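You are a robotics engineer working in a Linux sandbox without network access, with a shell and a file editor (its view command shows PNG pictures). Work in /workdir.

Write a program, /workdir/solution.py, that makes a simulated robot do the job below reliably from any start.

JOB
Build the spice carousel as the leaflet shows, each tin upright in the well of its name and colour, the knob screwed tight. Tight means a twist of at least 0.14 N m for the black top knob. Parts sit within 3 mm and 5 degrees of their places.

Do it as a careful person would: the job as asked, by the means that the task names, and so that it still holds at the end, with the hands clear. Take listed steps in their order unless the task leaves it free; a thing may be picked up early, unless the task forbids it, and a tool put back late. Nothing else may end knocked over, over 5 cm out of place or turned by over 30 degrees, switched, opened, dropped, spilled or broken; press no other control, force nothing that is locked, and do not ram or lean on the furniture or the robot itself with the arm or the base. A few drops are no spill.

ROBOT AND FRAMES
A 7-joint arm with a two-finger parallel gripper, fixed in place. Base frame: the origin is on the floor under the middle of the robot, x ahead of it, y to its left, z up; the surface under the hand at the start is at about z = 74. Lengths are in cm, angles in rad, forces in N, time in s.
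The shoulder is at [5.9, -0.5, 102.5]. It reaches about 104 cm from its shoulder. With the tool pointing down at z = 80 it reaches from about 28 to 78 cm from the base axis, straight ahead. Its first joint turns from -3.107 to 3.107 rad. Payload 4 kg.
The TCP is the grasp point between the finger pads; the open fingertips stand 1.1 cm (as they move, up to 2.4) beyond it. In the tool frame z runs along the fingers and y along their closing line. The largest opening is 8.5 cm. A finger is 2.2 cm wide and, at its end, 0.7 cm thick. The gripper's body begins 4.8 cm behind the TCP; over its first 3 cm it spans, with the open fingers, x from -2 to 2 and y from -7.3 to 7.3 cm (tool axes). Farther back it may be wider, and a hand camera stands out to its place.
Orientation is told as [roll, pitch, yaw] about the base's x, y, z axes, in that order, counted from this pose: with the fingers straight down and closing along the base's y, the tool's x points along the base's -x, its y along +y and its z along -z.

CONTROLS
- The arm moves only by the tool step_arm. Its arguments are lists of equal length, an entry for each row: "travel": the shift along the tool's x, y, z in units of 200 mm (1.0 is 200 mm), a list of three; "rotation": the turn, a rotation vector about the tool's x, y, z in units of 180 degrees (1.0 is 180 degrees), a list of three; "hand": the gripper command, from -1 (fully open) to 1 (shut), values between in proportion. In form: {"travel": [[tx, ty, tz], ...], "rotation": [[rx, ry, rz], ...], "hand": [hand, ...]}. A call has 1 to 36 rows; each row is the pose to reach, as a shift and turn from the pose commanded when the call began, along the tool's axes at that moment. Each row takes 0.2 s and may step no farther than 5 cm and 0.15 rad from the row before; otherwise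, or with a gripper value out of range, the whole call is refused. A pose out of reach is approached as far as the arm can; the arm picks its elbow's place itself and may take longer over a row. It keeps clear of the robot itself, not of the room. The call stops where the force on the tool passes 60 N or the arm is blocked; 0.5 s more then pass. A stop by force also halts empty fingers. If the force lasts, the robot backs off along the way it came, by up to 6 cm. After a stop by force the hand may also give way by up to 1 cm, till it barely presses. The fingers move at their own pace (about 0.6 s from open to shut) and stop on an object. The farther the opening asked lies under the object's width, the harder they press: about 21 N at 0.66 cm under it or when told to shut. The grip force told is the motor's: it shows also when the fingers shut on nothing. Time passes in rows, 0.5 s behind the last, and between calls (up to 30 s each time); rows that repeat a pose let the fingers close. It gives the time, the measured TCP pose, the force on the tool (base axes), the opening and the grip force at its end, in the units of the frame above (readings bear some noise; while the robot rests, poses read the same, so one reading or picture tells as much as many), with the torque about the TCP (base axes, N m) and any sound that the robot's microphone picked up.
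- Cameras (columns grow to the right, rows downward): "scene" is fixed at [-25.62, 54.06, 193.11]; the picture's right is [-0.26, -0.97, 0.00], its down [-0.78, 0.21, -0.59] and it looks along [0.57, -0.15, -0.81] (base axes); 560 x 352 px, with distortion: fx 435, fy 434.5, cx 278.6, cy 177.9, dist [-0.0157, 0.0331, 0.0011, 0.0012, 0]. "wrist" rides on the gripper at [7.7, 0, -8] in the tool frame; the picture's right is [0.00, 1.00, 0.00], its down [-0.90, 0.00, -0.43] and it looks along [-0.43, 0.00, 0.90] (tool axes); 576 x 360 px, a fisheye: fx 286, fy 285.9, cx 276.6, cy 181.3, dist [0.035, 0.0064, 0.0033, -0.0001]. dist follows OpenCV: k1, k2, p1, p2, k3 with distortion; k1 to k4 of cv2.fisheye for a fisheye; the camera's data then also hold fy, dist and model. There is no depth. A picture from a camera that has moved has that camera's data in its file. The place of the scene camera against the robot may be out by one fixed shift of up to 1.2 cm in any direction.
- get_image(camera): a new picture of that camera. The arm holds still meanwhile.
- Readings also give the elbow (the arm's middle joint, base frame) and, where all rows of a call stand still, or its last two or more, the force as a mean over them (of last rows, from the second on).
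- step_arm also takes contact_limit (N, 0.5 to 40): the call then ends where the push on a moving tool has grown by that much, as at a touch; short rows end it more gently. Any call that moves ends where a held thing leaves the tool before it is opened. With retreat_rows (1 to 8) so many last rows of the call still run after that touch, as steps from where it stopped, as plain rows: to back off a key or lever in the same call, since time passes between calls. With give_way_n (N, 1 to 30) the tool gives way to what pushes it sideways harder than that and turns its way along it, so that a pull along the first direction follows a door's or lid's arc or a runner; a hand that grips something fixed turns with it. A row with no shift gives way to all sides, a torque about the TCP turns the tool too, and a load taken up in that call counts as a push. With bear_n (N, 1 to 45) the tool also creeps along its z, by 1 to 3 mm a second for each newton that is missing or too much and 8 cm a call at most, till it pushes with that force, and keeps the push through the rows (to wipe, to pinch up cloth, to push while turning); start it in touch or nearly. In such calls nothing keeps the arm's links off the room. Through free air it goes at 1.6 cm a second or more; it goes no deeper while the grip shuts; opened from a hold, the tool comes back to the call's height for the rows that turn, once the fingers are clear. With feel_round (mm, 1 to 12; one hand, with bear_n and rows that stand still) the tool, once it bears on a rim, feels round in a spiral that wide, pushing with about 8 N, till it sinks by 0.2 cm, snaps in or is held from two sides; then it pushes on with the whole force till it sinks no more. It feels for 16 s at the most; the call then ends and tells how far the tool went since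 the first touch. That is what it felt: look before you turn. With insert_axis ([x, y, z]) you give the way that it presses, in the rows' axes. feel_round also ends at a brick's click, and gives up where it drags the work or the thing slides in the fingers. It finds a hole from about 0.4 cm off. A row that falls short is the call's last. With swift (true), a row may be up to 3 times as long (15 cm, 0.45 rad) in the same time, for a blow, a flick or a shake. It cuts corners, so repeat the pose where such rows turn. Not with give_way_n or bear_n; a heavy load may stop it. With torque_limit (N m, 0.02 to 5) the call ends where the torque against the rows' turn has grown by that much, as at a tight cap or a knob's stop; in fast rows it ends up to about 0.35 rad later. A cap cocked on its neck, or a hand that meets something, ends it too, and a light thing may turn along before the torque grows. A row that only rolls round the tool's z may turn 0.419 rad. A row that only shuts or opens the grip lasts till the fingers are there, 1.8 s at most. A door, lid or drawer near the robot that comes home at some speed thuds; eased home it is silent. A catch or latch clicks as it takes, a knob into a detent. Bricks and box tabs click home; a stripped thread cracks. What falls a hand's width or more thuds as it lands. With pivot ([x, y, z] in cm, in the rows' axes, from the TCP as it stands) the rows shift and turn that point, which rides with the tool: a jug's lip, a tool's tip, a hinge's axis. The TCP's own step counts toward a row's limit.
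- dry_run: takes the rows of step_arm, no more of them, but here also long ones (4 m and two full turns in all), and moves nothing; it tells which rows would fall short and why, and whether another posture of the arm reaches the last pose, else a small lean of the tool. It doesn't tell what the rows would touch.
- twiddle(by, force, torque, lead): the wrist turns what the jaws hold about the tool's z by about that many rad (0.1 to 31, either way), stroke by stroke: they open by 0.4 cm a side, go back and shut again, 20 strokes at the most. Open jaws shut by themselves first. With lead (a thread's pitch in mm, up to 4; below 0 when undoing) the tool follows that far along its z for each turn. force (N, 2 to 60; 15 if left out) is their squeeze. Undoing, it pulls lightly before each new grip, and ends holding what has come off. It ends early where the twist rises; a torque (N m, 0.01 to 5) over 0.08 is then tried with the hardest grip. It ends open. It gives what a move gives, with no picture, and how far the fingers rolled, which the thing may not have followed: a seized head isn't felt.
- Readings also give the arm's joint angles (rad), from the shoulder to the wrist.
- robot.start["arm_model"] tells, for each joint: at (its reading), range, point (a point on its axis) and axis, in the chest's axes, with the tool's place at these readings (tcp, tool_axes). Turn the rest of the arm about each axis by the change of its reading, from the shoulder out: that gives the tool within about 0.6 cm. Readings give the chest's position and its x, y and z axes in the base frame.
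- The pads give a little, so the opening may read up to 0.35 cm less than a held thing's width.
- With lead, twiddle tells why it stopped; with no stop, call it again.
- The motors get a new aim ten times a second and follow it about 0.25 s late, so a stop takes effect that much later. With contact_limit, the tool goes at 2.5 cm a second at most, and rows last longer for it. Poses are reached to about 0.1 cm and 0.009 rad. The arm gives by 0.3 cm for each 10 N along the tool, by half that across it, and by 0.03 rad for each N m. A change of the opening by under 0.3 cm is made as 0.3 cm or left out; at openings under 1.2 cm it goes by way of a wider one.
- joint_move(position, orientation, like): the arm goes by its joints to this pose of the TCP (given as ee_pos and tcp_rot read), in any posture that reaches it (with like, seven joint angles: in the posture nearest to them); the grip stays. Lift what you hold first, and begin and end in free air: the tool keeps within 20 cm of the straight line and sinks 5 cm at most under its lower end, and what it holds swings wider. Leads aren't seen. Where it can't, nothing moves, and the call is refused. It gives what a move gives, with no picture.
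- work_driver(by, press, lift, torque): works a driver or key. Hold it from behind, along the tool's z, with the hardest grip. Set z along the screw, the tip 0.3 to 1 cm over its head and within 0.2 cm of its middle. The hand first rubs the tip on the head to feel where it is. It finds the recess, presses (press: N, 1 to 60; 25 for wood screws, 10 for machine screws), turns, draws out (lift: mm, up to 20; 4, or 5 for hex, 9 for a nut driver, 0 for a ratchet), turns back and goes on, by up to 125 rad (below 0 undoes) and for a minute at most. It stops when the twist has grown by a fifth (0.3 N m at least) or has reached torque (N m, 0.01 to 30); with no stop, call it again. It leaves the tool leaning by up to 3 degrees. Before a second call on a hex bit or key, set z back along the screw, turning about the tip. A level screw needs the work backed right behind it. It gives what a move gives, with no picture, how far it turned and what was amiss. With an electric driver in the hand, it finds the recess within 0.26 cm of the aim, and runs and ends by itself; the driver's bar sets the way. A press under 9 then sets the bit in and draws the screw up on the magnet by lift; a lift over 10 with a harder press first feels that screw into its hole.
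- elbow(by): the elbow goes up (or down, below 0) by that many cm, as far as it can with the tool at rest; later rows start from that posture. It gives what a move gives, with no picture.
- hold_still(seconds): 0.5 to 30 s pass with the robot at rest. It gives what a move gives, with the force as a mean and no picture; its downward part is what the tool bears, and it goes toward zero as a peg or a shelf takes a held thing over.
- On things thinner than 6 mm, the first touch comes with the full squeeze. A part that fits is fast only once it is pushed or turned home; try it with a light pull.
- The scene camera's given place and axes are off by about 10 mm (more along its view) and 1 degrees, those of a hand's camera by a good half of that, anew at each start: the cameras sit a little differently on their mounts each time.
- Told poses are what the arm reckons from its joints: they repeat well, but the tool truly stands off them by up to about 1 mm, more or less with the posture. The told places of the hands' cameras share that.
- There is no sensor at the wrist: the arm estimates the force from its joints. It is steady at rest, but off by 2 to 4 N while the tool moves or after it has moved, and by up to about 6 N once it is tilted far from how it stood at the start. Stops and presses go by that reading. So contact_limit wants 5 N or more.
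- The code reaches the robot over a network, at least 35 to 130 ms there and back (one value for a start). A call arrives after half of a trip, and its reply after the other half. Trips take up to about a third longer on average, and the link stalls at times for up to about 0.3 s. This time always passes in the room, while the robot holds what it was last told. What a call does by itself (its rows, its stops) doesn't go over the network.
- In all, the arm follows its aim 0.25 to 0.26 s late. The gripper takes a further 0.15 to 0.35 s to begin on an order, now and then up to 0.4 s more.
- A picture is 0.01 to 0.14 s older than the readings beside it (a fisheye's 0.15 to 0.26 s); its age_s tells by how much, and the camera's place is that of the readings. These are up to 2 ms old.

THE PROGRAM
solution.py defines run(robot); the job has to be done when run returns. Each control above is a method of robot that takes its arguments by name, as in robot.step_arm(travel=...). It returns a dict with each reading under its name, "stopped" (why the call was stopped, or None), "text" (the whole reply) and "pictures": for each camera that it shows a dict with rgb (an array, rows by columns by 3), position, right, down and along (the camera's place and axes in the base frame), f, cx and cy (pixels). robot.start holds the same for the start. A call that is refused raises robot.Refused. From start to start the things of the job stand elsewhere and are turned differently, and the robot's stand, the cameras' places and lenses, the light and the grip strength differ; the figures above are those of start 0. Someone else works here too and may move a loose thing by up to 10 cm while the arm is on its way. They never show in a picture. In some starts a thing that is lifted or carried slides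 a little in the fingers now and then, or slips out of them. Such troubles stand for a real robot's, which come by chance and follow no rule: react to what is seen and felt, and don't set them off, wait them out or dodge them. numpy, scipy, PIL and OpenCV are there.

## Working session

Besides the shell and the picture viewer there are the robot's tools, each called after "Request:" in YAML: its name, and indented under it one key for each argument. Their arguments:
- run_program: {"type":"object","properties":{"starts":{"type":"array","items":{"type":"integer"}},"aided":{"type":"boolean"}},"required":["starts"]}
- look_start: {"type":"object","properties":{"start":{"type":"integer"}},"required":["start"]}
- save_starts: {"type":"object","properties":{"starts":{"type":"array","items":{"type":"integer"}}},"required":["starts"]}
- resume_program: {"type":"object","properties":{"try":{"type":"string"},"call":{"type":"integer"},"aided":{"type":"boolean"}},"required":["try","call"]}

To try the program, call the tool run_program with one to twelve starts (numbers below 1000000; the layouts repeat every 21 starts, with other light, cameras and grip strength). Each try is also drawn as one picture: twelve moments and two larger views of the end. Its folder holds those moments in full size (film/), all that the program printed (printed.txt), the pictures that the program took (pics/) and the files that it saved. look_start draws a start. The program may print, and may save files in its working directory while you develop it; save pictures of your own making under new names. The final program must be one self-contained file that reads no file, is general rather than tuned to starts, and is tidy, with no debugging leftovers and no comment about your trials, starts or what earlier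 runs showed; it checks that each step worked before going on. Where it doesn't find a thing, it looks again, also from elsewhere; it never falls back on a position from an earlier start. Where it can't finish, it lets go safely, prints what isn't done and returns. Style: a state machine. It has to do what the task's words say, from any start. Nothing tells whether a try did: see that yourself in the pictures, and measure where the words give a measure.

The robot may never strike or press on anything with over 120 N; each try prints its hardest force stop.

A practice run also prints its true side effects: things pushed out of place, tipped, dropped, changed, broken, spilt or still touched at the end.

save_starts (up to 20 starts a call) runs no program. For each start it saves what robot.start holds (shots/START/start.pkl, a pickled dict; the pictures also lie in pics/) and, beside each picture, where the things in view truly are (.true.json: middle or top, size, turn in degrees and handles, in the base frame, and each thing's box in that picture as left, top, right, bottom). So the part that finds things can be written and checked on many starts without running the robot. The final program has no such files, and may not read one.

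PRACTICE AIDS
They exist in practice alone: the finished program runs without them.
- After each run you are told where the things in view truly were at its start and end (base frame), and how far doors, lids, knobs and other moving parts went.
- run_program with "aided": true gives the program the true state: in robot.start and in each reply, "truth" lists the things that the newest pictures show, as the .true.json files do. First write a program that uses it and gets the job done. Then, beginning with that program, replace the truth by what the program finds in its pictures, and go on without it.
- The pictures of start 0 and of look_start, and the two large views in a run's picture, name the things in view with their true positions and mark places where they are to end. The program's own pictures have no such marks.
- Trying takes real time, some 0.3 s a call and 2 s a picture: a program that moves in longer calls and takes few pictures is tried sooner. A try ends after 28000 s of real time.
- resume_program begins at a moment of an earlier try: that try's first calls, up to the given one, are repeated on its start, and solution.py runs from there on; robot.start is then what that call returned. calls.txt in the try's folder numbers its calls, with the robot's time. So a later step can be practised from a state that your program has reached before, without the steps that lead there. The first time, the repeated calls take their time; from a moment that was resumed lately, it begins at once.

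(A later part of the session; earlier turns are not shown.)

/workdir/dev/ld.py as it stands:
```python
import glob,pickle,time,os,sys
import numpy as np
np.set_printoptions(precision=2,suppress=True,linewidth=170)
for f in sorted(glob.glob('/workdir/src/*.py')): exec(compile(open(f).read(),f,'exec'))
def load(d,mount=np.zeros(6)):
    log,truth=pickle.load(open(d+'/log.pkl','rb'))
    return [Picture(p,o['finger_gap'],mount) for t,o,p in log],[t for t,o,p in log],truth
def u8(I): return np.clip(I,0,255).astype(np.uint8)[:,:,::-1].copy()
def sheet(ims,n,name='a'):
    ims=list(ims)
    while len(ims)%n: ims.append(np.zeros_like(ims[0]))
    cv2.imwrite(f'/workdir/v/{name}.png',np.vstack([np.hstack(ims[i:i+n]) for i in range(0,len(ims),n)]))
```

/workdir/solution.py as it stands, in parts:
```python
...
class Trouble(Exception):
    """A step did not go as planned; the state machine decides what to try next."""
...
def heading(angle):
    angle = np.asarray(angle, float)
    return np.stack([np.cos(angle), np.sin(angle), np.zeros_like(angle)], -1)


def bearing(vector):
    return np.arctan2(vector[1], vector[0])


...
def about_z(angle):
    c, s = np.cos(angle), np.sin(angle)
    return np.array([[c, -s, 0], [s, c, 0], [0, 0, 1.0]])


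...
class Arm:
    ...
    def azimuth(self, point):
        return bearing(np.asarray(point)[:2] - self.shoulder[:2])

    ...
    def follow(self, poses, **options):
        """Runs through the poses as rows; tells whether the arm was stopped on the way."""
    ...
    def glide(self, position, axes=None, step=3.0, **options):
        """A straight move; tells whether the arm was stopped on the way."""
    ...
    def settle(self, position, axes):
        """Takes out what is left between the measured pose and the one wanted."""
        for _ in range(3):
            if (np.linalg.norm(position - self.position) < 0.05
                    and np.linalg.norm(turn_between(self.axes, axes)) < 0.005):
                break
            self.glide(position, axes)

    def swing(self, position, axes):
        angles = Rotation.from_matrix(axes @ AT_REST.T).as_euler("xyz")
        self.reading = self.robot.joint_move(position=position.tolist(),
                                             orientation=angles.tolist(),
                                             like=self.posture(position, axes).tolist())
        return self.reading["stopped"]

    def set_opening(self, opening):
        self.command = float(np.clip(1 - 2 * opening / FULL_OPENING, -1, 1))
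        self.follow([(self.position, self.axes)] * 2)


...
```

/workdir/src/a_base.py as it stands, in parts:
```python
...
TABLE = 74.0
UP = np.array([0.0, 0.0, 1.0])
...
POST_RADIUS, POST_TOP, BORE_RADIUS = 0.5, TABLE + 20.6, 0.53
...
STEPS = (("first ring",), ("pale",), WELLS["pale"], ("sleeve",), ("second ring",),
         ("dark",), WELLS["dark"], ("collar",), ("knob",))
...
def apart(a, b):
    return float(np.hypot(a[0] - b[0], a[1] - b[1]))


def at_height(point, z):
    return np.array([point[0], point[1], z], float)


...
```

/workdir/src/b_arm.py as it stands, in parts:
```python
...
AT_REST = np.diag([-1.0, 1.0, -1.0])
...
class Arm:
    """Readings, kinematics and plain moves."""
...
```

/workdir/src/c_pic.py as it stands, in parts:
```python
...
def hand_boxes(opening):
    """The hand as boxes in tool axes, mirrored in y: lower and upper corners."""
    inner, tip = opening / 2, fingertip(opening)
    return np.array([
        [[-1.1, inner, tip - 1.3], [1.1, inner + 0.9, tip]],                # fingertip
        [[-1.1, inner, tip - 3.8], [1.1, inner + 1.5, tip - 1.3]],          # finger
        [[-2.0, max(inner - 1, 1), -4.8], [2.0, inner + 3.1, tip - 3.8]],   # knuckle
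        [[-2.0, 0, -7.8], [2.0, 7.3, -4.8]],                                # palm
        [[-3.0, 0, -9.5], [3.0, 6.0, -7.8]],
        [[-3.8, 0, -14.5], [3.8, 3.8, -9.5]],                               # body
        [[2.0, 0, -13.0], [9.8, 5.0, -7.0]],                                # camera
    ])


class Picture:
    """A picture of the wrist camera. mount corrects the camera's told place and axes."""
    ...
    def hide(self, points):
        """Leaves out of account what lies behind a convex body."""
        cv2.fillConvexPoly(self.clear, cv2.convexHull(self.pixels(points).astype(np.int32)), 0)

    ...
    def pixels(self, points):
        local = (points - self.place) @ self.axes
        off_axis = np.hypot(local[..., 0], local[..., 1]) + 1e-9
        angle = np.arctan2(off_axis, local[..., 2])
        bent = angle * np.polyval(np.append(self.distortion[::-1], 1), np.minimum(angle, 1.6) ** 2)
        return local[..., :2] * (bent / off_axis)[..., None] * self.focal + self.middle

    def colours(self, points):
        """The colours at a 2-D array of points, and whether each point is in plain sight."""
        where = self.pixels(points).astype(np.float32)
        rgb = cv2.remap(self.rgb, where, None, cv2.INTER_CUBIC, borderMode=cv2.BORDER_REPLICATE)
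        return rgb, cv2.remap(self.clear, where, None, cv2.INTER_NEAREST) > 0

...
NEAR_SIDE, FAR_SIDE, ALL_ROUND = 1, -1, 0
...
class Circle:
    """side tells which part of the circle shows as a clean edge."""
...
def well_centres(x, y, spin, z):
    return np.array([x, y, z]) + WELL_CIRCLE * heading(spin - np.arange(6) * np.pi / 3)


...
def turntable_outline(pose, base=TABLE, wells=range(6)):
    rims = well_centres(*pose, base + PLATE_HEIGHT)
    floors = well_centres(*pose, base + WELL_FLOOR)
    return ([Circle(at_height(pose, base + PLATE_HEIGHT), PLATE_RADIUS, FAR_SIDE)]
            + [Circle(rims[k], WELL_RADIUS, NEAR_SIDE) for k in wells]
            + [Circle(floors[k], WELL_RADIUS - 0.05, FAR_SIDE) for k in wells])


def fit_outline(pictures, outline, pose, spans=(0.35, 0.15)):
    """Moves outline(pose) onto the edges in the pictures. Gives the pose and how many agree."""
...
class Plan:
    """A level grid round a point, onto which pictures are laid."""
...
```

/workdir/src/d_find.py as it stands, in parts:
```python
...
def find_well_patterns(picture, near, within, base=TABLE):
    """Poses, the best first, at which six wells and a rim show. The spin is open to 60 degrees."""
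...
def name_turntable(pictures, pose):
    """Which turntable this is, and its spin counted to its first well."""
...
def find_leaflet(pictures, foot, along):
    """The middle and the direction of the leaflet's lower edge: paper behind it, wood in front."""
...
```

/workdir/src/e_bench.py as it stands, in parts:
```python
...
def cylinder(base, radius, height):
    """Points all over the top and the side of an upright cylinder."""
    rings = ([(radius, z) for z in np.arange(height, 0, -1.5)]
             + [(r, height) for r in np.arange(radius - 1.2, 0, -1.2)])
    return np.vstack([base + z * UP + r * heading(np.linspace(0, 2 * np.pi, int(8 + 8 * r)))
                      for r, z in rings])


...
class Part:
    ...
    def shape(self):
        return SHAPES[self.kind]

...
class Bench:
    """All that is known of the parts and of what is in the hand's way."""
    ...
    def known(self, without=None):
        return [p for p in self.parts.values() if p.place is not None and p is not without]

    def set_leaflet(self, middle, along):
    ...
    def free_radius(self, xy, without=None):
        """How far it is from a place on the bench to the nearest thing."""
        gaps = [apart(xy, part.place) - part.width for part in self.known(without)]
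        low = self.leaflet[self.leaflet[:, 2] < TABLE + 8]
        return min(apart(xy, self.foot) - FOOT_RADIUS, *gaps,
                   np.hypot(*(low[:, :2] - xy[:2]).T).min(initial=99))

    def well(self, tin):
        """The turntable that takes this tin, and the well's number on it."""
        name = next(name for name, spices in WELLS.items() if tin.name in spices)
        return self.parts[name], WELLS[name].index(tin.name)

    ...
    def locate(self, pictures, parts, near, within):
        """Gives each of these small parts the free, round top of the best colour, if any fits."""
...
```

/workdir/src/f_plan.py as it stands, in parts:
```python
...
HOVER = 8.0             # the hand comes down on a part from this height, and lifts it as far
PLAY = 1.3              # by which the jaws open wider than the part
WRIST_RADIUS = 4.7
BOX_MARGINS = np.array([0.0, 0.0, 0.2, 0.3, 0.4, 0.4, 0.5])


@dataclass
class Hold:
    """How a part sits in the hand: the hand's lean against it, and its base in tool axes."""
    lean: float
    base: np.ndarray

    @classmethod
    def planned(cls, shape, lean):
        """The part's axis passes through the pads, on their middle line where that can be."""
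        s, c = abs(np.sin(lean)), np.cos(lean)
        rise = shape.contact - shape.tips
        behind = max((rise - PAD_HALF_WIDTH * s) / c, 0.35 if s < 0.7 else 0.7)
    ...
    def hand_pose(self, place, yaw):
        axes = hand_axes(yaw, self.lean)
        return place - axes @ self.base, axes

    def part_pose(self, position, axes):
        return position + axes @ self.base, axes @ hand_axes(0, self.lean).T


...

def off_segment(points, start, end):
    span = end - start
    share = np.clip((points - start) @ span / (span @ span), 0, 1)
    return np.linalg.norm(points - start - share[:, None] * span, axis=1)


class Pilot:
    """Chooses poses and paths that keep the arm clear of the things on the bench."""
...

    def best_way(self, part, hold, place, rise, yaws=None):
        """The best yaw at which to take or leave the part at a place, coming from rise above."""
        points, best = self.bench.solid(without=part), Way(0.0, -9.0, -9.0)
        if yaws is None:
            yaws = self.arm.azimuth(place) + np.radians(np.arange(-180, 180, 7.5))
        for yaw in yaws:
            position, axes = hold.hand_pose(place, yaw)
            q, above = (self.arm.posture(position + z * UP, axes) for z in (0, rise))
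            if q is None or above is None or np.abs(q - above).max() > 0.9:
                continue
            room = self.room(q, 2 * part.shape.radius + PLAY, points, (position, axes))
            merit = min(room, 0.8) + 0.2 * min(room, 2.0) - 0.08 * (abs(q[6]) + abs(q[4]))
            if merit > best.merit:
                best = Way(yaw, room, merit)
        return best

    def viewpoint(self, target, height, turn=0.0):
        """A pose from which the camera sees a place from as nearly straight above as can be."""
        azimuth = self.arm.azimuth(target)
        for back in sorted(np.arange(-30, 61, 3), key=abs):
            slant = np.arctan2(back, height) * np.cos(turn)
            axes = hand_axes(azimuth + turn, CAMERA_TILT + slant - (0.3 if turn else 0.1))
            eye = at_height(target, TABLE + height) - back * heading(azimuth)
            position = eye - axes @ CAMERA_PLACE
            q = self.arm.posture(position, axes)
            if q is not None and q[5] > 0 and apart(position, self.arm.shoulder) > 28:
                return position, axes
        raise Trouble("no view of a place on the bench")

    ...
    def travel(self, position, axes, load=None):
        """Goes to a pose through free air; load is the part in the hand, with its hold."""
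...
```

```bash
cd /workdir; python3 - <<'E'
f=open('src/f_plan.py').read()
f=f.replace('''def off_segment(''','''@dataclass
class Errand:
    """A plan to take a part, and to fit it or, if it has a stopover, to set it down there."""
    part: Part
    hold: Hold
    yaw: float
    room: float
    stopover: np.ndarray = None


def off_segment(''')
f=f.replace('''BOX_MARGINS = np.array([0.0, 0.0, 0.2, 0.3, 0.4, 0.4, 0.5])
''','''BOX_MARGINS = np.array([0.0, 0.0, 0.2, 0.3, 0.4, 0.4, 0.5])
AMPLE, SCANT = 0.45, 0.1        # room beyond those margins

# Leans of the hand, the best first. It leans to reach far, and so that the post passes by the palm.
REACHING = np.radians([0, 10, 20, 30, 40, 50, 60])
THREADING = np.radians([0, -10, -20, -25, -30, -35, 60, 65, 70])
''')
f=f.replace('''    def viewpoint(''','''    def way_to_fit(self, part, hold):
        goal = self.bench.goal(part)
        rise = 6.7 if part.kind == "tin" else POST_TOP + 2.5 - goal[2]
        if part.kind == "knob":
            goal, rise = goal + 1.0 * UP, 3.0
        return self.best_way(part, hold, goal, rise)

    def leans(self, part):
        return {"tin": REACHING[:4], "knob": REACHING[:1]}.get(part.kind, THREADING)

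    def direct_errand(self, part, least):
        """A plan to take the part and fit it with one grip, or None."""
        for lean in self.leans(part):
            hold = Hold.planned(part.shape, lean)
            take = self.best_way(part, hold, part.place, HOVER)
            if take.room > least and self.way_to_fit(part, hold).room > least:
                return Errand(part, hold, take.yaw, take.room)
        return None

    def free_places(self, part):
        """Open places on the bench within easy reach, the best first."""
        bench = self.bench
        cells = Plan(bench.foot, 60, 2.0).xy.reshape(-1, 2)
        reach = np.hypot(*(cells - self.arm.shoulder[:2]).T)
        cells = cells[(bench.spread.find_simplex(cells) >= 0) & (np.abs(reach - 52) < 16)]
        rated = [(bench.free_radius(xy, part) - part.width, xy) for xy in cells
                 if apart(xy, part.place) > 3]
        rated.sort(key=lambda r: 0.05 * apart(r[1], part.place) - min(r[0], 6))
        places = []
        for gap, xy in rated:
            if gap > 1.5 and all(apart(xy, other) > 5 for other in places):
                places.append(at_height(xy, TABLE))
        return places[:12]

    def ferry_errand(self, part, least):
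        """A plan to move the part to a place from which it can be fitted, or None."""
        holds = (Hold.planned(part.shape, lean) for lean in self.leans(part))
        final = next((h for h in holds if self.way_to_fit(part, h).room > least), None)
        places = final and [place for place in self.free_places(part)
                            if self.best_way(part, final, place, HOVER).room > AMPLE]
        for lean in REACHING if places else ():
            hold = Hold.planned(part.shape, lean)
            take = self.best_way(part, hold, part.place, HOVER)
            for place in places if take.room > least else ():
                if self.best_way(part, hold, place, HOVER).room > least:
                    return Errand(part, hold, take.yaw, take.room, place)
        return None

    def errand(self, parts):
        """The simplest roomy plan for any of these parts, or None."""
        for least in (AMPLE, SCANT):
            for plan in (self.direct_errand, self.ferry_errand):
                for part in parts:
                    errand = plan(part, least)
                    if errand:
                        return errand
        return None

    def viewpoint(''')
open('src/f_plan.py','w').write(f)
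E
cat > dev/simplan.py <<'E'
exec(open('/workdir/dev/ld.py').read())
class R: start=pickle.load(open('/workdir/shots/0/start.pkl','rb'))
def simulate(B,verbose=True):
    A=Arm(R); Pl=Pilot(A,B); out=[]
    B.spread=Delaunay([p.place[:2] for p in B.known()])
    for step in STEPS:
        while True:
            todo=[B.parts[n] for n in step if not B.parts[n].fitted]
            if not todo: break
            t0=time.time(); e=Pl.errand(todo)
            if e is None:
                out.append('NONE:'+','.join(p.name for p in todo))
                for p in todo: p.place=B.goal(p); p.fitted=True
                break
            r=apart(e.part.place,A.shoulder)
            if e.stopover is not None:
                out.append('%s(r%d)>ferry L%d %.1f'%(e.part.name[:5],r,round(np.degrees(e.hold.lean)),e.room)); e.part.place=e.stopover
            else:
                w=Pl.way_to_fit(e.part,e.hold); out.append('%s(r%d) L%d %.1f/%.1f'%(e.part.name[:5],r,round(np.degrees(e.hold.lean)),e.room,w.room))
                e.part.place=B.goal(e.part); e.part.fitted=True; e.part.spin+=w.yaw-e.yaw
            if time.time()-t0>3: out[-1]+=' [%ds]'%(time.time()-t0)
    return out
if __name__=='__main__':
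    for d,B in pickle.load(open('/tmp/BB.pkl','rb')).items():
        print(d,'foot r',round(apart(B.foot,[6,0])),'; '.join(simulate(B)))
E
time python3 dev/simplan.py
```

```text
runs/008_start0 foot r 62 first(r48) L-30 0.9/0.4; pale(r66) L60 2.4/1.3; caraw(r48) L0 4.0/1.1; mace(r44) L0 2.9/0.9; nutme(r45) L0 2.1/0.9; fenne(r63) L0 3.9/0.8; turme(r37) L0 4.0/0.9; chill(r92)>ferry L40 3.4; chill(r55) L30 4.0/0.5; sleev(r49) L60 2.2/1.3; secon(r62) L-35 2.0/0.9; dark(r70) L60 2.7/1.3; musta(r72) L10 4.0/1.9; nigel(r56) L0 4.0/2.1; garli(r82) L30 4.0/0.7; carda(r53) L0 2.1/2.0; sumac(r57) L0 4.0/2.0; ginge(r88)>ferry L40 4.0; ginge(r66) L0 4.0/0.8; colla(r47) L-10 2.2/0.5; knob(r71)>ferry L10 4.0; knob(r66) L0 4.0/2.3
runs/008_start1 foot r 43 first(r38) L-30 2.1/0.4; pale(r56) L60 2.8/1.2; caraw(r48) L0 4.0/1.1; mace(r48) L0 4.0/0.9; nutme(r68) L0 2.1/0.8; turme(r43) L0 3.9/1.1; fenne(r21)>ferry L20 4.0; fenne(r40) L30 4.0/0.4; NONE:chilli; sleev(r63) L60 3.5/1.3; secon(r57) L-35 2.3/0.9; dark(r47) L60 2.8/1.3; musta(r29) L0 3.2/2.0; nigel(r40) L0 4.0/2.1; garli(r62) L0 4.0/2.1; carda(r56) L0 4.0/2.0; ginge(r33) L0 4.0/2.1; sumac(r69) L0 4.0/0.8; colla(r48) L-35 2.7/0.5; knob(r26)>ferry L10 2.2; knob(r36) L0 2.4/2.3
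runs/008_start3 foot r 42 first(r77) L-30 1.9/0.4; pale(r53) L60 1.2/1.2; caraw(r50) L0 1.7/1.1; mace(r59) L0 4.0/0.7; nutme(r40) L0 4.0/0.9; fenne(r62) L0 2.2/0.9; turme(r53) L0 3.5/0.8; chill(r66) L30 4.0/0.4; sleev(r29)>ferry L0 1.9; sleev(r39) L60 2.1/1.3; secon(r71) L-35 2.3/0.9; dark(r64) L60 2.8/1.3; musta(r50) L0 4.0/2.2; nigel(r49) L0 2.5/2.1; garli(r77) L20 4.0/2.1; carda(r39) L0 2.1/2.1; ginge(r51) L0 4.0/2.2; sumac(r32) L0 4.0/0.8; colla(r27) L-10 2.0/0.5; knob(r31) L0 1.5/2.3
runs/008_start4 foot r 62 first(r42) L-30 2.6/0.4; pale(r61) L60 2.6/1.3; caraw(r70) L0 1.8/1.1; mace(r42) L0 3.7/0.9; nutme(r61) L0 2.3/0.8; fenne(r71) L30 2.0/0.5; turme(r59) L0 4.0/0.8; chill(r80) L30 4.0/0.5; sleev(r57) L60 2.0/1.3; secon(r47) L-35 1.6/0.9; dark(r69) L60 2.6/1.3; musta(r58) L0 4.0/2.2; nigel(r75) L10 4.0/1.6; garli(r57) L10 4.0/1.7; carda(r50) L0 4.0/2.0; ginge(r65) L0 4.0/2.1; sumac(r44) L0 3.4/0.8; colla(r48) L-10 2.8/0.5; knob(r51) L0 4.0/2.3
runs/008_start7 foot r 52 first(r61) L-30 1.8/0.4; pale(r50) L60 2.8/1.2; caraw(r45) L0 2.4/1.1; mace(r30) L0 2.1/0.9; nutme(r47) L0 2.0/0.8; fenne(r64) L0 4.0/0.8; turme(r30) L0 4.0/0.9; NONE:chilli; sleev(r38) L60 1.2/1.3; secon(r30) L-35 2.3/0.9; dark(r66) L60 1.8/1.3; musta(r55) L0 4.0/2.2; nigel(r51) L0 4.0/2.2; garli(r74) L10 4.0/1.7; carda(r66) L0 4.0/2.1; ginge(r75) L10 4.0/1.7; sumac(r44) L0 4.0/0.8; colla(r41) L-30 2.0/0.5; knob(r40) L0 0.7/2.3
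runs/008_start9 foot r 59 first(r49) L-30 1.8/0.4; pale(r56) L60 1.2/1.3; caraw(r68) L0 3.2/1.1; mace(r56) L0 2.1/0.9; nutme(r43) L0 3.9/0.8; fenne(r82) L30 1.9/0.5; turme(r65) L0 3.8/0.7; chill(r73) L30 2.8/0.4; sleev(r42) L60 2.5/1.3; secon(r68) L-35 2.3/0.9; dark(r64) L60 1.9/1.3; musta(r38) L0 2.3/2.4; nigel(r76) L20 3.2/1.1; garli(r56) L0 4.0/2.1; carda(r40) L0 4.0/2.1; ginge(r68) L0 4.0/2.1; sumac(r57) L0 4.0/0.8; colla(r41) L0 2.3/0.5; knob(r37) L0 2.0/2.3
real	0m25.498s
user	0m25.933s
sys	0m0.028s
```

```bash
cd /workdir; cat > /tmp/t.py <<'E'
exec(open('dev/ld.py').read())
log=pickle.load(open('runs/006_start12/log.pkl','rb'))
ims=[]
for t,o,p in log:
    g=o['finger_gap']
    if 3<g<6.5 and len(ims)<2:
        print(t,g); P=Picture(p,g,np.zeros(6))
        R=Rotation.from_euler('xyz',o['tcp_rot']).as_matrix()@AT_REST; tcp=np.array(o['ee_pos'])
        z,y=np.meshgrid(np.arange(3.5,-4,-1/60),np.arange(-7,7,1/60),indexing='ij')
        pts=np.stack([np.full(y.shape,1.1),y,z],-1)@R.T+tcp
        I=u8(255*(np.clip(P.colours(pts)[0],0,255)/255)**.55)
        for low,high in hand_boxes(g)[:3]:
            for s in (1,-1):
                cv2.rectangle(I,(int((s*low[1]+7)*60),int((3.5-low[2])*60)),(int((s*high[1]+7)*60),int((3.5-high[2])*60)),(0,0,255),1)
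        ims.append(I)
sheet(ims,2)
E
python3 /tmp/t.py
```

```text
g6 6.0
g5 5.0
```

View /workdir/v/a.png

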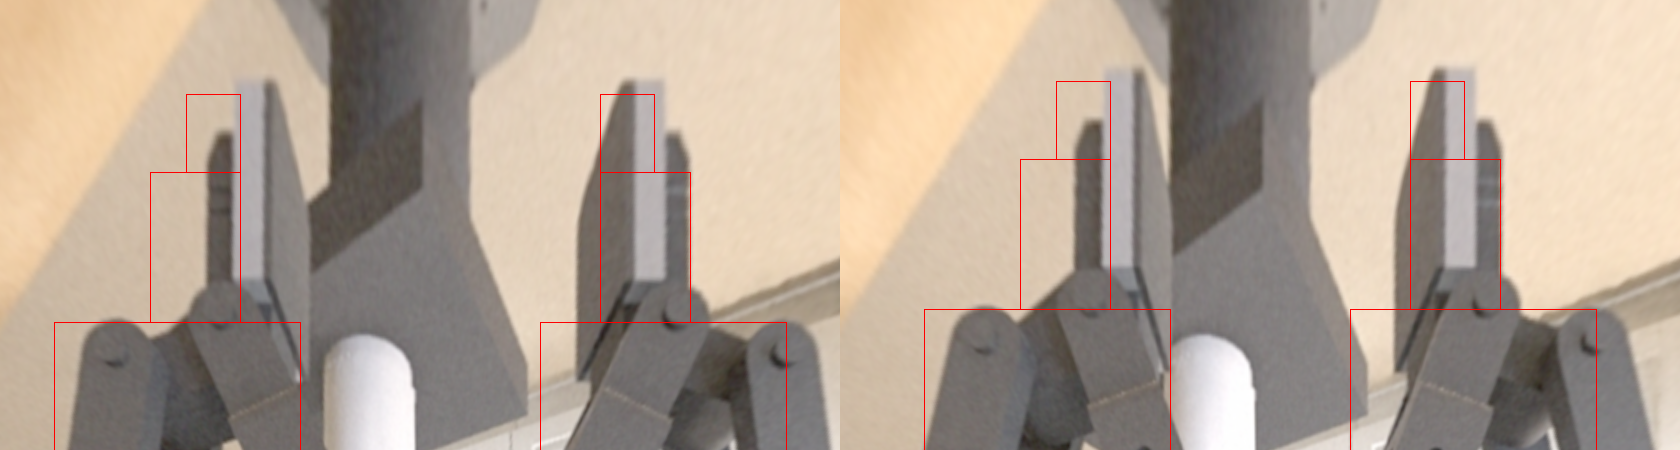

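```bash
cd /workdir; python3 - <<'E'
c=open('src/c_pic.py').read()
c=c.replace('''        [[-1.1, inner, tip - 1.3], [1.1, inner + 0.9, tip]],                # fingertip
        [[-1.1, inner, tip - 3.8], [1.1, inner + 1.5, tip - 1.3]],          # finger
        [[-2.0, max(inner - 1, 1), -4.8], [2.0, inner + 3.1, tip - 3.8]],   # knuckle
''','''        [[-1.1, inner, tip - 3.8], [1.1, inner + 0.75, tip]],               # pad
        [[-0.8, inner, tip - 3.8], [0.8, inner + 1.3, tip - 0.8]],          # finger
        [[-2.0, max(inner - 1, 1.2), -4.8], [2.0, inner + 3.2, tip - 3.6]],  # knuckle
''')
open('src/c_pic.py','w').write(c)
f=open('src/f_plan.py').read()
f=f.replace("AMPLE, SCANT = 0.45, 0.1 ","AMPLE, SCANT = 0.35, 0.1 ")
f=f.replace("PLAY = 1.3              # by which the jaws open wider than the part\n","PLAY, SLACK = 1.4, 0.8  # by which the jaws open wider than the part to take it, and to let it go\n")
f=f.replace("def best_way(self, part, hold, place, rise, yaws=None):","def best_way(self, part, hold, place, rise, play=PLAY, yaws=None):")
f=f.replace("2 * part.shape.radius + PLAY, points","2 * part.shape.radius + play, points")
f=f.replace("return self.best_way(part, hold, goal, rise)","return self.best_way(part, hold, goal, rise, SLACK)")
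open('src/f_plan.py','w').write(f)
E
time python3 dev/simplan.py | sed 's/[a-z]*(r[0-9]*) L0 [0-9./]*; //g'
cat > src/g_job.py <<'E'
# ---------------------------------------------------------------- the job

# Where the survey looks: along and across the bench, from the foot.
SURVEY = ((20, 5), (42, 10), (42, -15), (20, -17), (0, -17), (-20, -17), (-42, -15), (-42, 10),
          (-20, 5))
SURVEY_HEIGHT = 40.0


class Job:
    """The state machine. Each state is a method that returns the next state."""

    def __init__(self, robot):
        self.robot = robot
        self.arm = Arm(robot)
        self.bench = Bench()
        self.pilot = Pilot(self.arm, self.bench)
        self.mount = np.zeros(6)
        self.turntables = []
        self.errand = None

    # ---- looking

    def look(self):
        self.arm.follow([(self.arm.position, self.arm.axes)])
        data = self.robot.get_image(camera="wrist")["pictures"]["wrist"]
        return Picture(data, self.arm.opening, self.mount)

    def look_down(self, target, height=SURVEY_HEIGHT, turn=0.0):
        pose = self.pilot.viewpoint(target, height, turn)
        if self.bench.spread is not None:
            self.pilot.travel(*pose)
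        elif self.arm.swing(*pose):
            raise Trouble("stopped on the way to a view")
        return self.look()

    # ---- states that find things

    def find_foot(self):
        arm = self.arm
        arm.glide(at_height(arm.position, max(arm.position[2], TABLE + 36)))
        ahead = arm.azimuth(arm.position)
        for aside in (0, -0.5, 0.5, -1.0, 1.0, -1.6, 1.6):
            target = at_height(arm.shoulder + 46 * heading(ahead + aside), TABLE)
            picture = self.look_down(target, 54)
            foot = find_foot(picture, target, 50)
            if foot is not None:
                self.bench.foot = at_height(foot, TABLE)
                return self.calibrate
        raise Trouble("the foot is not in sight")

    def calibrate(self):
        bench = self.bench
        pictures = [self.look_down(bench.foot, turn=turn) for turn in (2.1, -2.1, 0.0)]
        poses = [pose for pose, _ in find_well_patterns(pictures[-1], bench.foot, 40)[:2]]
        values, miss, _ = calibrate(pictures, bench.foot[:2], poses)
        self.mount, bench.foot = values[:6], at_height(values[6:], TABLE)
        for pose in values[12:].reshape(-1, 3):
            name, spin = name_turntable(pictures, pose)
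            bench.parts[name].place, bench.parts[name].spin = at_height(pose, TABLE), spin
        along = bearing(bench.parts["dark"].place - bench.parts["pale"].place)
        score, middle, along = find_leaflet(pictures, bench.foot, along)
        bench.set_leaflet(middle, along)
        print("calibrated", miss, score, self.mount.round(3), bench.foot.round(2))
        self.views = pictures
        return self.survey

    def survey(self):
        bench = self.bench
        pictures = self.views + [
            self.look_down(bench.foot + about_z(bench.along) @ [u, v, 0]) for u, v in SURVEY]
        small = [p for p in bench.parts.values() if p.kind != "turntable" and not p.fitted]
        bench.locate(pictures, small, bench.foot, 62)
        bench.spread = Delaunay([part.place[:2] for part in bench.known()])
        self.views = []
        print("missing", [p.name for p in small if p.place is None])
        return self.choose

    # ---- states that move parts

    def choose(self):
        for step in STEPS:
            parts = [self.bench.parts[name] for name in step if not self.bench.parts[name].fitted]
            if parts:
                self.errand = self.pilot.errand(parts)
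                if self.errand is None:
                    raise Trouble("no plan")
                return self.reach
        return None

    def sight(self, part):
        """Looks at a part from where the hand is; tells by how much it has moved, or None."""
        picture = self.look()
        if part.kind == "turntable":
            pose, agreeing = fit_outline([picture], turntable_outline,
                                         [*part.place[:2], part.spin], (0.5, 0.2))
            part.spin = pose[2]
        else:
            radius, height = part.shape.rim
            pose, agreeing = fit_outline(
                [picture], lambda xy: [Circle(at_height(xy, TABLE + height), radius, FAR_SIDE)],
                part.place[:2], (0.5, 0.2))
        moved = apart(pose, part.place)
        print("  sight", part.name, (pose[:2] - part.place[:2]).round(2), agreeing)
        part.place = at_height(pose, TABLE)
        return moved

    def reach(self):
        part, hold, yaw = self.errand.part, self.errand.hold, self.errand.yaw
        self.arm.set_opening(2 * part.shape.radius + PLAY)
        self.pilot.travel(*hold.hand_pose(part.place + HOVER * UP, yaw))
        self.sight(part)
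        return self.grasp

    def grasp(self):
        arm, part, hold, yaw = self.arm, self.errand.part, self.errand.hold, self.errand.yaw
        position, axes = hold.hand_pose(part.place, yaw)
        arm.glide(at_height(position, arm.position[2] - 1), axes)
        if arm.glide(position, axes, step=1.0, contact_limit=7):
            raise Trouble("the hand met something on the way down")
        self.sight(part)
        arm.settle(*hold.hand_pose(part.place, yaw))
        arm.set_opening(0)
        self.look()
        if abs(arm.opening - 2 * part.shape.radius + 0.1) > 0.35:
            raise Trouble("the grip missed")
        if arm.glide(arm.position + HOVER * UP, step=1.5):
            raise Trouble("stopped in lifting")
        if self.errand.stopover is not None:
            return self.set_down
        return self.seat_tin if part.kind == "tin" else self.thread

    def let_go(self, rise):
        arm = self.arm
        arm.set_opening(2 * self.errand.part.shape.radius + SLACK)
        arm.glide(arm.position + rise * UP, step=1.5)

    def set_down(self):
        arm, part, hold, place = self.arm, self.errand.part, self.errand.hold, self.errand.stopover
        way = self.pilot.best_way(part, hold, place, HOVER)
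        self.pilot.travel(*hold.hand_pose(place + HOVER * UP, way.yaw), load=(part, hold))
        self.look()
        arm.glide(*hold.hand_pose(place - 0.15 * UP, way.yaw), step=1.0, contact_limit=6)
        part.place, part.spin = place, part.spin + way.yaw - self.errand.yaw
        self.let_go(HOVER)
        return self.choose

    def thread(self):
        arm, part, hold = self.arm, self.errand.part, self.errand.hold
        goal, way = self.bench.goal(part), self.pilot.way_to_fit(part, hold)
        self.pilot.travel(*hold.hand_pose(at_height(goal, POST_TOP + 2.0), way.yaw),
                          load=(part, hold))
        self.look()
        position, axes = hold.hand_pose(goal, way.yaw)
        if part.kind == "knob":
            arm.glide(position, axes, step=0.4, contact_limit=6)
            self.look()
            arm.reading = self.robot.twiddle(by=25, force=20, torque=0.2, lead=1.25)
            self.look()
            arm.glide(arm.position + 5 * UP)
            part.place, part.fitted = goal, True
            self.look()
            return self.choose
        if arm.glide(*hold.hand_pose(at_height(goal, POST_TOP - 1.2), way.yaw), step=0.3,
                     contact_limit=6):
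            self.look()
            arm.follow([(arm.position, axes)] * 3, bear_n=10, feel_round=4,
                       insert_axis=(axes.T @ -UP).tolist())
            position = at_height(arm.position, position[2])
            self.look()
        arm.glide(position - 0.2 * UP, axes, step=0.6, contact_limit=9)
        print("  seated", part.name, (arm.position - position).round(2))
        self.look()
        if arm.position[2] > position[2] + 0.5:
            raise Trouble("it did not go down the post")
        self.let_go(max(POST_TOP + 2 - goal[2], 4))
        part.place, part.spin, part.fitted = goal, part.spin + way.yaw - self.errand.yaw, True
        self.look()
        return self.choose

    def seat_tin(self):
        arm, part, hold = self.arm, self.errand.part, self.errand.hold
        goal, way = self.bench.goal(part), self.pilot.way_to_fit(part, hold)
        table, number = self.bench.well(part)
        self.pilot.travel(*hold.hand_pose(goal + 6.7 * UP, way.yaw), load=(part, hold))
        picture = self.look()
        base, axes = hold.part_pose(arm.position, arm.axes)
        picture.hide(cylinder(base, 2.1, 5.6))
        for other in self.bench.known(part):
            if other.fitted and other.kind == "tin" and other.place[2] > table.place[2]:
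                picture.hide(cylinder(other.place, 2.2, 5.6))
        pose, agreeing = fit_outline(
            [picture], lambda pose: turntable_outline(pose, table.place[2]),
            [*table.place[:2], table.spin], (0.4, 0.15))
        print("  wells", (pose - [*table.place[:2], table.spin]).round(3), agreeing)
        table.spin = pose[2]
        goal = well_centres(*pose, goal[2])[number]
        position, axes = hold.hand_pose(goal, way.yaw)
        arm.glide(position + 6.0 * UP, axes)
        arm.glide(position + 2.0 * UP, axes, step=1.0, contact_limit=7)
        arm.settle(position + 2.0 * UP, axes)
        self.look()
        arm.glide(position - 0.15 * UP, axes, step=0.3, contact_limit=6)
        print("  seated", part.name, (arm.position - position).round(2))
        if arm.position[2] > position[2] + 0.5:
            arm.follow([(arm.position, axes)] * 3, bear_n=10, feel_round=4,
                       insert_axis=(axes.T @ -UP).tolist())
            print("  felt", part.name, (arm.position - position).round(2))
        self.let_go(6.7)
        part.place, part.fitted = goal, True
        self.look()
        return self.choose

    def run(self, state=None):
        state = state or self.find_foot
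        while state:
            try:
                state = self.step(state)
            except Trouble as trouble:
                print("trouble:", trouble)
                return

    def step(self, state):
        return state()


def run(robot):
    Job(robot).run()
E
cat > dev/spy.py <<'E'


# ======== development hooks ========
import pickle as _pk, time as _tm, base64 as _b64, zlib as _zl, traceback as _tb
_LOG=open('log.txt','w'); _print=print
def print(*a):
    _print(*a,file=_LOG); _LOG.flush()
    if str(a[0]).startswith(('trouble','Not done','Done','CRASH')): _print(*a)
np.set_printoptions(precision=2,suppress=True,linewidth=170)
class _Spy:
    def __init__(s,r,n=0): s.r=r; s.start=r.start; s.Refused=r.Refused; s.n=n; s.meta=[]; s.job=None; s.state=''; s.truths=[]
    def __getattr__(s,name):
        f=getattr(s.r,name)
        def call(**k):
            t=_tm.time()
            try: o=f(**k)
            except s.r.Refused as e:
                s.n+=1; print('   #%d REFUSED'%s.n,name,str(e)[:200]); raise
            s.n+=1
            if 'truth' in o: s.truths.append((s.n,o['truth']))
            if name=='get_image':
                j=s.job; e=j.errand
                s.meta.append(dict(n=s.n,state=s.state,part=e and e.part.name,hold=e and (e.hold.lean,e.hold.base.copy()),place=e and e.part.place,reading={a:b for a,b in j.arm.reading.items() if a not in('pictures','truth','arm_model')},mount=j.mount,foot=j.bench.foot,parts={p.name:(p.place,p.spin,p.fitted) for p in j.bench.parts.values()},cam={a:b for a,b in o['pictures'][k['camera']].items() if a!='rgb'}))
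                print('   #%d picture'%s.n)
            else:
                opt={a:b for a,b in k.items() if a not in('travel','rotation','hand','position','orientation','like','insert_axis')}
                if opt or o['stopped'] or name!='step_arm':
                    txt=' | '.join(l for l in o['text'].split('\n') if not l.startswith(('clock','ee_pos','tcp_rot','force:','moment:','finger_','joint angles','elbow','chest','truth')))
                    print('   #%d'%s.n,name,opt or '','t%.0f'%o['clock'],np.array(o['ee_pos']),'F',np.round(o['force'],1),'gap',o['finger_gap'],txt[:420])
            return o
        return call
def _dump(j,state):
    d={k:v for k,v in j.__dict__.items() if k not in('robot','arm','pilot','views')}
    return _pk.dumps((_plain(d),state.__name__,j.arm.command,j.robot.n))
def _plain(v):
    if type(v).__name__ in('Part','Bench','Hold','Errand','Way'): return ('@',type(v).__name__,_plain(v.__dict__))
    if isinstance(v,Delaunay): return ('@','Delaunay',v.points)
    if isinstance(v,dict): return {k:_plain(x) for k,x in v.items() if k!='views'}
    if isinstance(v,list): return [_plain(x) for x in v]
    if callable(v): return ('@','state',v.__name__)
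    return v
def _build(v,j,memo):
    if isinstance(v,tuple) and len(v)==3 and isinstance(v[0],str) and v[0]=='@':
        if v[1]=='Delaunay': return Delaunay(v[2])
        if v[1]=='state': return getattr(j,v[2])
        if v[1]=='Part' and v[2]['name'] in memo: return memo[v[2]['name']]
        o=Bench() if v[1]=='Bench' else object.__new__(globals()[v[1]]); o.__dict__.update(_build(v[2],j,memo))
        if v[1]=='Part': memo[o.name]=o
        return o
    if isinstance(v,dict): return {k:_build(x,j,memo) for k,x in v.items()}
    if isinstance(v,list): return [_build(x,j,memo) for x in v]
    return v
_RESUME=None
_HOOK=None
def run(robot):
    spy=_Spy(robot); t0=_tm.time(); states={}
    if _RESUME:
        d,name,cmd,n,model=_pk.loads(_zl.decompress(_b64.b64decode(_RESUME)))
        spy.start=dict(spy.start); spy.start.update(model); spy.n=n
    j=Job(spy); spy.job=j; first=None
    if _RESUME:
        j.arm.reading=robot.start if 'ee_pos' in robot.start else None
        j.__dict__.update(_build(d,j,{})); j.pilot=Pilot(j.arm,j.bench); j.arm.command=cmd; first=getattr(j,name); j.views=[]
        j.arm.reading=spy.hold_still(seconds=.5)
    model={k:spy.start[k] for k in('arm_model','chest position')}
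    inner=j.step
    def step(state):
        spy.state=state.__name__; e=j.errand
        print('== %s after #%d'%(state.__name__,spy.n),(e.part.name,round(np.degrees(e.hold.lean)),'ferry' if e.stopover is not None else '') if e and state.__name__!='choose' else '','%.0fs'%(_tm.time()-t0))
        states[spy.n]=_pk.loads(_dump(j,state))+(model,)
        if _HOOK:
            r=_HOOK(j,state)
            if r is not False: return r
        return inner(state)
    j.step=step
    try: j.run(first)
    except Exception: print('CRASH',_tb.format_exc()[-1500:])
    print('Done in %.0f s, %d calls, fitted %d'%(_tm.time()-t0,spy.n,sum(p.fitted for p in j.bench.parts.values())))
    _pk.dump(dict(meta=spy.meta,states=states,truths=spy.truths),open('meta.pkl','wb'))
E
cat > dev/build.py <<'E'
"""build.py final | dev [hook.py] [--resume RUN CALL]"""
import sys,glob,pickle,zlib,base64
src=''.join(open(f).read() for f in sorted(glob.glob('/workdir/src/*.py')))
a=sys.argv[1:]
if a[0]=='dev':
    src+=open('/workdir/dev/spy.py').read()
    if '--resume' in a:
        i=a.index('--resume'); st=pickle.load(open(f'/workdir/runs/{a[i+1]}/meta.pkl','rb'))['states'][int(a[i+2])]
        print('resume in state',st[1]); src+='\n_RESUME=%r\n'%base64.b64encode(zlib.compress(pickle.dumps(st))).decode(); a=a[:i]
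    for h in a[1:]: src+='\n'+open(h).read()
open('/workdir/solution.py','w').write(src); compile(src,'solution.py','exec')
E
python3 dev/build.py dev
```

```text
runs/008_start0 foot r 62 first(r48) L-30 0.8/0.4; pale(r66) L-30 3.3/0.5; chill(r92)>ferry L40 3.4; sleev(r49) L-30 4.0/0.5; secon(r62) L-35 1.8/0.7; musta(r72) L10 4.0/2.3; garli(r82) L30 4.0/0.5; carda(r53) L10 2.1/1.5; ginge(r88)>ferry L40 4.0; knob(r71)>ferry L10 4.0; knob(r66) L0 4.0/2.1
runs/008_start1 foot r 43 first(r38) L-30 2.1/0.4; pale(r56) L-30 2.7/0.5; fenne(r21)>ferry L20 4.0; sleev(r63) L-30 4.0/0.5; secon(r57) L-35 2.3/0.7; knob(r26)>ferry L10 2.2; knob(r36) L0 2.6/2.1
runs/008_start3 foot r 42 first(r77) L-30 1.9/0.3; pale(r53) L-30 4.0/0.5; sleev(r29) L-30 0.8/0.5; secon(r71) L-35 2.3/0.7; garli(r77) L20 4.0/0.9; colla(r27) L-10 1.8/0.7; knob(r31) L0 1.5/2.0
runs/008_start4 foot r 62 first(r42) L-30 2.6/0.3; pale(r61) L-30 2.7/0.5; fenne(r71) L30 2.0/0.5; chill(r80)>ferry L20 4.0; sleev(r57) L-30 3.0/0.5; secon(r47) L-35 1.5/0.7; nigel(r75) L10 4.0/1.5; garli(r57) L10 4.0/1.4; carda(r50) L10 4.0/1.5; knob(r51) L0 4.0/2.1
runs/008_start7 foot r 52 first(r61) L-30 1.8/0.4; pale(r50) L-30 4.0/0.5; sleev(r38) L-30 2.1/0.5; secon(r30) L-35 2.3/0.7; garli(r74) L10 4.0/2.0; ginge(r75) L10 4.0/1.4; knob(r40) L0 0.7/2.0
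runs/008_start9 foot r 59 first(r49) L-30 1.8/0.3; pale(r56) L-30 4.0/0.5; fenne(r82) L30 1.9/0.5; chill(r73) L30 2.9/0.5; sleev(r42) L-30 2.1/0.5; secon(r68) L-35 2.3/0.7; nigel(r76) L20 3.1/0.9; knob(r37) L0 2.0/2.1
real	0m18.897s
user	0m19.258s
sys	0m0.060s
```

Request:
run_program:
  starts: [9]
  aided: true

```text
start 9: the program ran to its end; ended at 142 s after 71 calls; force stops 0; side effects: spice foot is still touched; spice bearing1 is still touched; picture: runs/009_start9/film.png
truly, at the start (base frame, cm): carousel foot middle [55.2, 31.6, 84.3], turned 33.0 degrees; chilli tin middle [78.8, 7.5, 76.7], turned 70.0 degrees; turmeric tin middle [13.0, 64.9, 76.7], turned -69.0 degrees; fennel tin middle [83.2, 28.4, 76.7], turned -39.0 degrees; nutmeg tin middle [14.2, 42.4, 76.7], turned -174.0 degrees; mace tin middle [24.4, 53.5, 76.7], turned 5.0 degrees; caraway tin middle [73.1, -15.9, 76.7], turned 19.0 degrees; pale wooden turntable middle [40.0, 44.9, 75.8], turned -45.0 degrees; white bearing ring middle [36.4, 61.9, 74.5], turned -29.0 degrees; sumac tin middle [16.2, 57.1, 76.7], turned -34.0 degrees; ginger tin middle [74.7, -5.3, 76.7], turned -133.0 degrees; cardamom tin middle [30.1, 32.5, 76.7], turned -41.0 degrees; garlic tin middle [62.3, -1.3, 76.7], turned 164.0 degrees; nigella tin middle [82.4, -8.4, 76.7], turned -127.0 degrees; mustard tin middle [22.3, 34.9, 76.7], turned 141.0 degrees; dark wooden turntable middle [68.6, 16.3, 75.8], turned -45.0 degrees
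truly, at the end (base frame, cm): carousel foot middle [55.3, 31.5, 84.3], turned 33.0 degrees; chilli tin middle [78.8, 7.5, 76.7], turned 70.0 degrees; turmeric tin middle [13.0, 64.9, 76.7], turned -69.0 degrees; fennel tin middle [83.2, 28.4, 76.7], turned -39.0 degrees; nutmeg tin middle [14.2, 42.4, 76.7], turned -174.0 degrees; mace tin middle [24.4, 53.5, 76.7], turned 5.0 degrees; caraway tin middle [73.1, -15.9, 76.7], turned 19.0 degrees; pale wooden turntable middle [40.0, 44.9, 75.8], turned -45.0 degrees; white bearing ring middle [36.4, 61.9, 74.5], turned -29.0 degrees; sumac tin middle [16.2, 57.1, 76.7], turned -34.0 degrees; ginger tin middle [74.7, -5.3, 76.7], turned -133.0 degrees; cardamom tin middle [30.1, 32.5, 76.7], turned -41.0 degrees; garlic tin middle [62.3, -1.3, 76.7], turned 164.0 degrees; nigella tin middle [82.4, -8.4, 76.7], turned -127.0 degrees; mustard tin middle [22.3, 34.9, 76.7], turned 141.0 degrees; dark wooden turntable middle [68.6, 16.3, 75.8], turned -45.0 degrees
trouble: it did not go down the post
Done in 112 s, 71 calls, fitted 0
```

```bash
cd /workdir; sed -n '/survey after/,$p' runs/009_start9/log.txt | tail -32 | cut -c1-420; head -20 runs/009_start9/log.txt | grep calibrated; ls runs/009_start9/pics | tail -12; cat >> dev/ld.py <<'E'
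def metas(run):
    import json
    M=pickle.load(open(f'/workdir/runs/{run}/meta.pkl','rb')); out=[]
    files=sorted(f for f in glob.glob(f'/workdir/runs/{run}/pics/*_wrist.png') if not f.endswith('/000_wrist.png'))
    files=sorted(files,key=lambda f:int(os.path.basename(f).split('_')[0]))[-len(M['meta']):]
    for m,f in zip(M['meta'],files): m['file']=f; out.append(m)
    return out
def pic(m,mount=None):
    d=dict(m['cam'],rgb=cv2.imread(m['file'])[:,:,::-1]); return Picture(d,m['reading']['finger_gap'],m['mount'] if mount is None else mount)
def tool(m): return np.array(m['reading']['ee_pos']),Rotation.from_euler('xyz',m['reading']['tcp_rot']).as_matrix()@AT_REST
def shown(m):
    I=cv2.imread(m['file']); cv2.putText(I,'%d %s %s'%(m['n'],m['state'],m['part']),(4,16),0,.55,(0,255,255),2); return I
def draw(I,p,c,col=(0,0,255),k=1,o=(0,0)):
    for q in p.pixels(c.centre+c.radius*heading(np.linspace(0,6.283,40))@c.axes.T): cv2.circle(I,tuple(((q-o+.5)*k-.5).round().astype(int)),1 if k>1 else 0,col,-1)
E
cat > dev/show.py <<'E'
exec(open('/workdir/dev/ld.py').read())
ms=metas(sys.argv[1]); a,b=int(sys.argv[2]),int(sys.argv[3]); k=float(sys.argv[4]) if len(sys.argv)>4 else 1
ims=[cv2.resize(shown(m),None,fx=k,fy=k,interpolation=cv2.INTER_AREA) for m in ms if a<=m['n']<=b]
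sheet(ims,min(len(ims),int(3/k)))
E
python3 dev/show.py 009_start9 44 99
```

```text
   #23 joint_move  t54 [ 50.08   4.74 103.9 ] F [ 1.2 -2.2  0.2] gap 8.52 
   #25 picture
   #26 joint_move  t57 [ 38.16  18.56 103.89] F [ 0.5 -0.8  0.3] gap 8.52 
   #28 picture
   #29 joint_move  t59 [ 27.09  32.62 103.89] F [0.7 0.6 0.5] gap 8.52 
   #31 picture
   #32 joint_move  t62 [ 16.45  50.37 103.89] F [-0.4 -1.1 -0.1] gap 8.52 
   #34 picture
   #35 joint_move  t66 [ 35.08  66.25 103.85] F [-0.7 -0.6  0.1] gap 8.52 
   #37 picture
   #38 joint_move  t70 [ 43.91  46.6  103.88] F [1.  0.7 1. ] gap 8.52 
   #40 picture
missing []
== choose after #40  62s
== reach after #40 ('first ring', -30, '') 63s
   #42 joint_move  t92 [54.3  11.51 97.16] F [-1.3 -1.1 -1.1] gap 5.4 
   #48 picture
  sight first ring [-0.21  0.06] 27
== grasp after #48 ('first ring', -30, '') 75s
   #50 step_arm {'contact_limit': 7} t102 [54.12 11.57 76.67] F [-1.9 -2.7  0. ] gap 5.4 joints allow a turn about the tool's z of: [3.142, -4.014]
   #52 picture
  sight first ring [0.04 0.01] 21
   #55 picture
== thread after #56 ('first ring', -30, '') 86s
   #58 REFUSED joint_move it found no way there; nothing moved
   #67 picture
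   #68 step_arm {'contact_limit': 6} t136 [55.27 31.94 96.25] F [-0.9  1.3  2.3] gap 4.0 joints allow a turn about the tool's z of: [4.363, -2.269]
   #69 step_arm {'contact_limit': 9} t141 [55.23 31.92 84.95] F [-0.4  1.9  1.3] gap 4.0 joints allow a turn about the tool's z of: [4.363, -2.443] | stopped in row 21: the force on the tool changed by as much as was asked; the commanded pose now lies on the row's line, as far along as the tool got
  seated first ring [-0.06  0.08  5.76]
   #71 picture
trouble: it did not go down the post
Done in 112 s, 71 calls, fitted 0
calibrated 0.2184388982139372 0.9316006302833557 [ 0.15 -0.11 -1.29  0.01 -0.   -0.  ] [55.36 31.4  74.  ]
048_wrist.json
048_wrist.png
058_wrist.json
058_wrist.png
063_wrist.json
063_wrist.png
066_wrist.json
066_wrist.png
082_wrist.json
082_wrist.png
087_wrist.json
087_wrist.png
```

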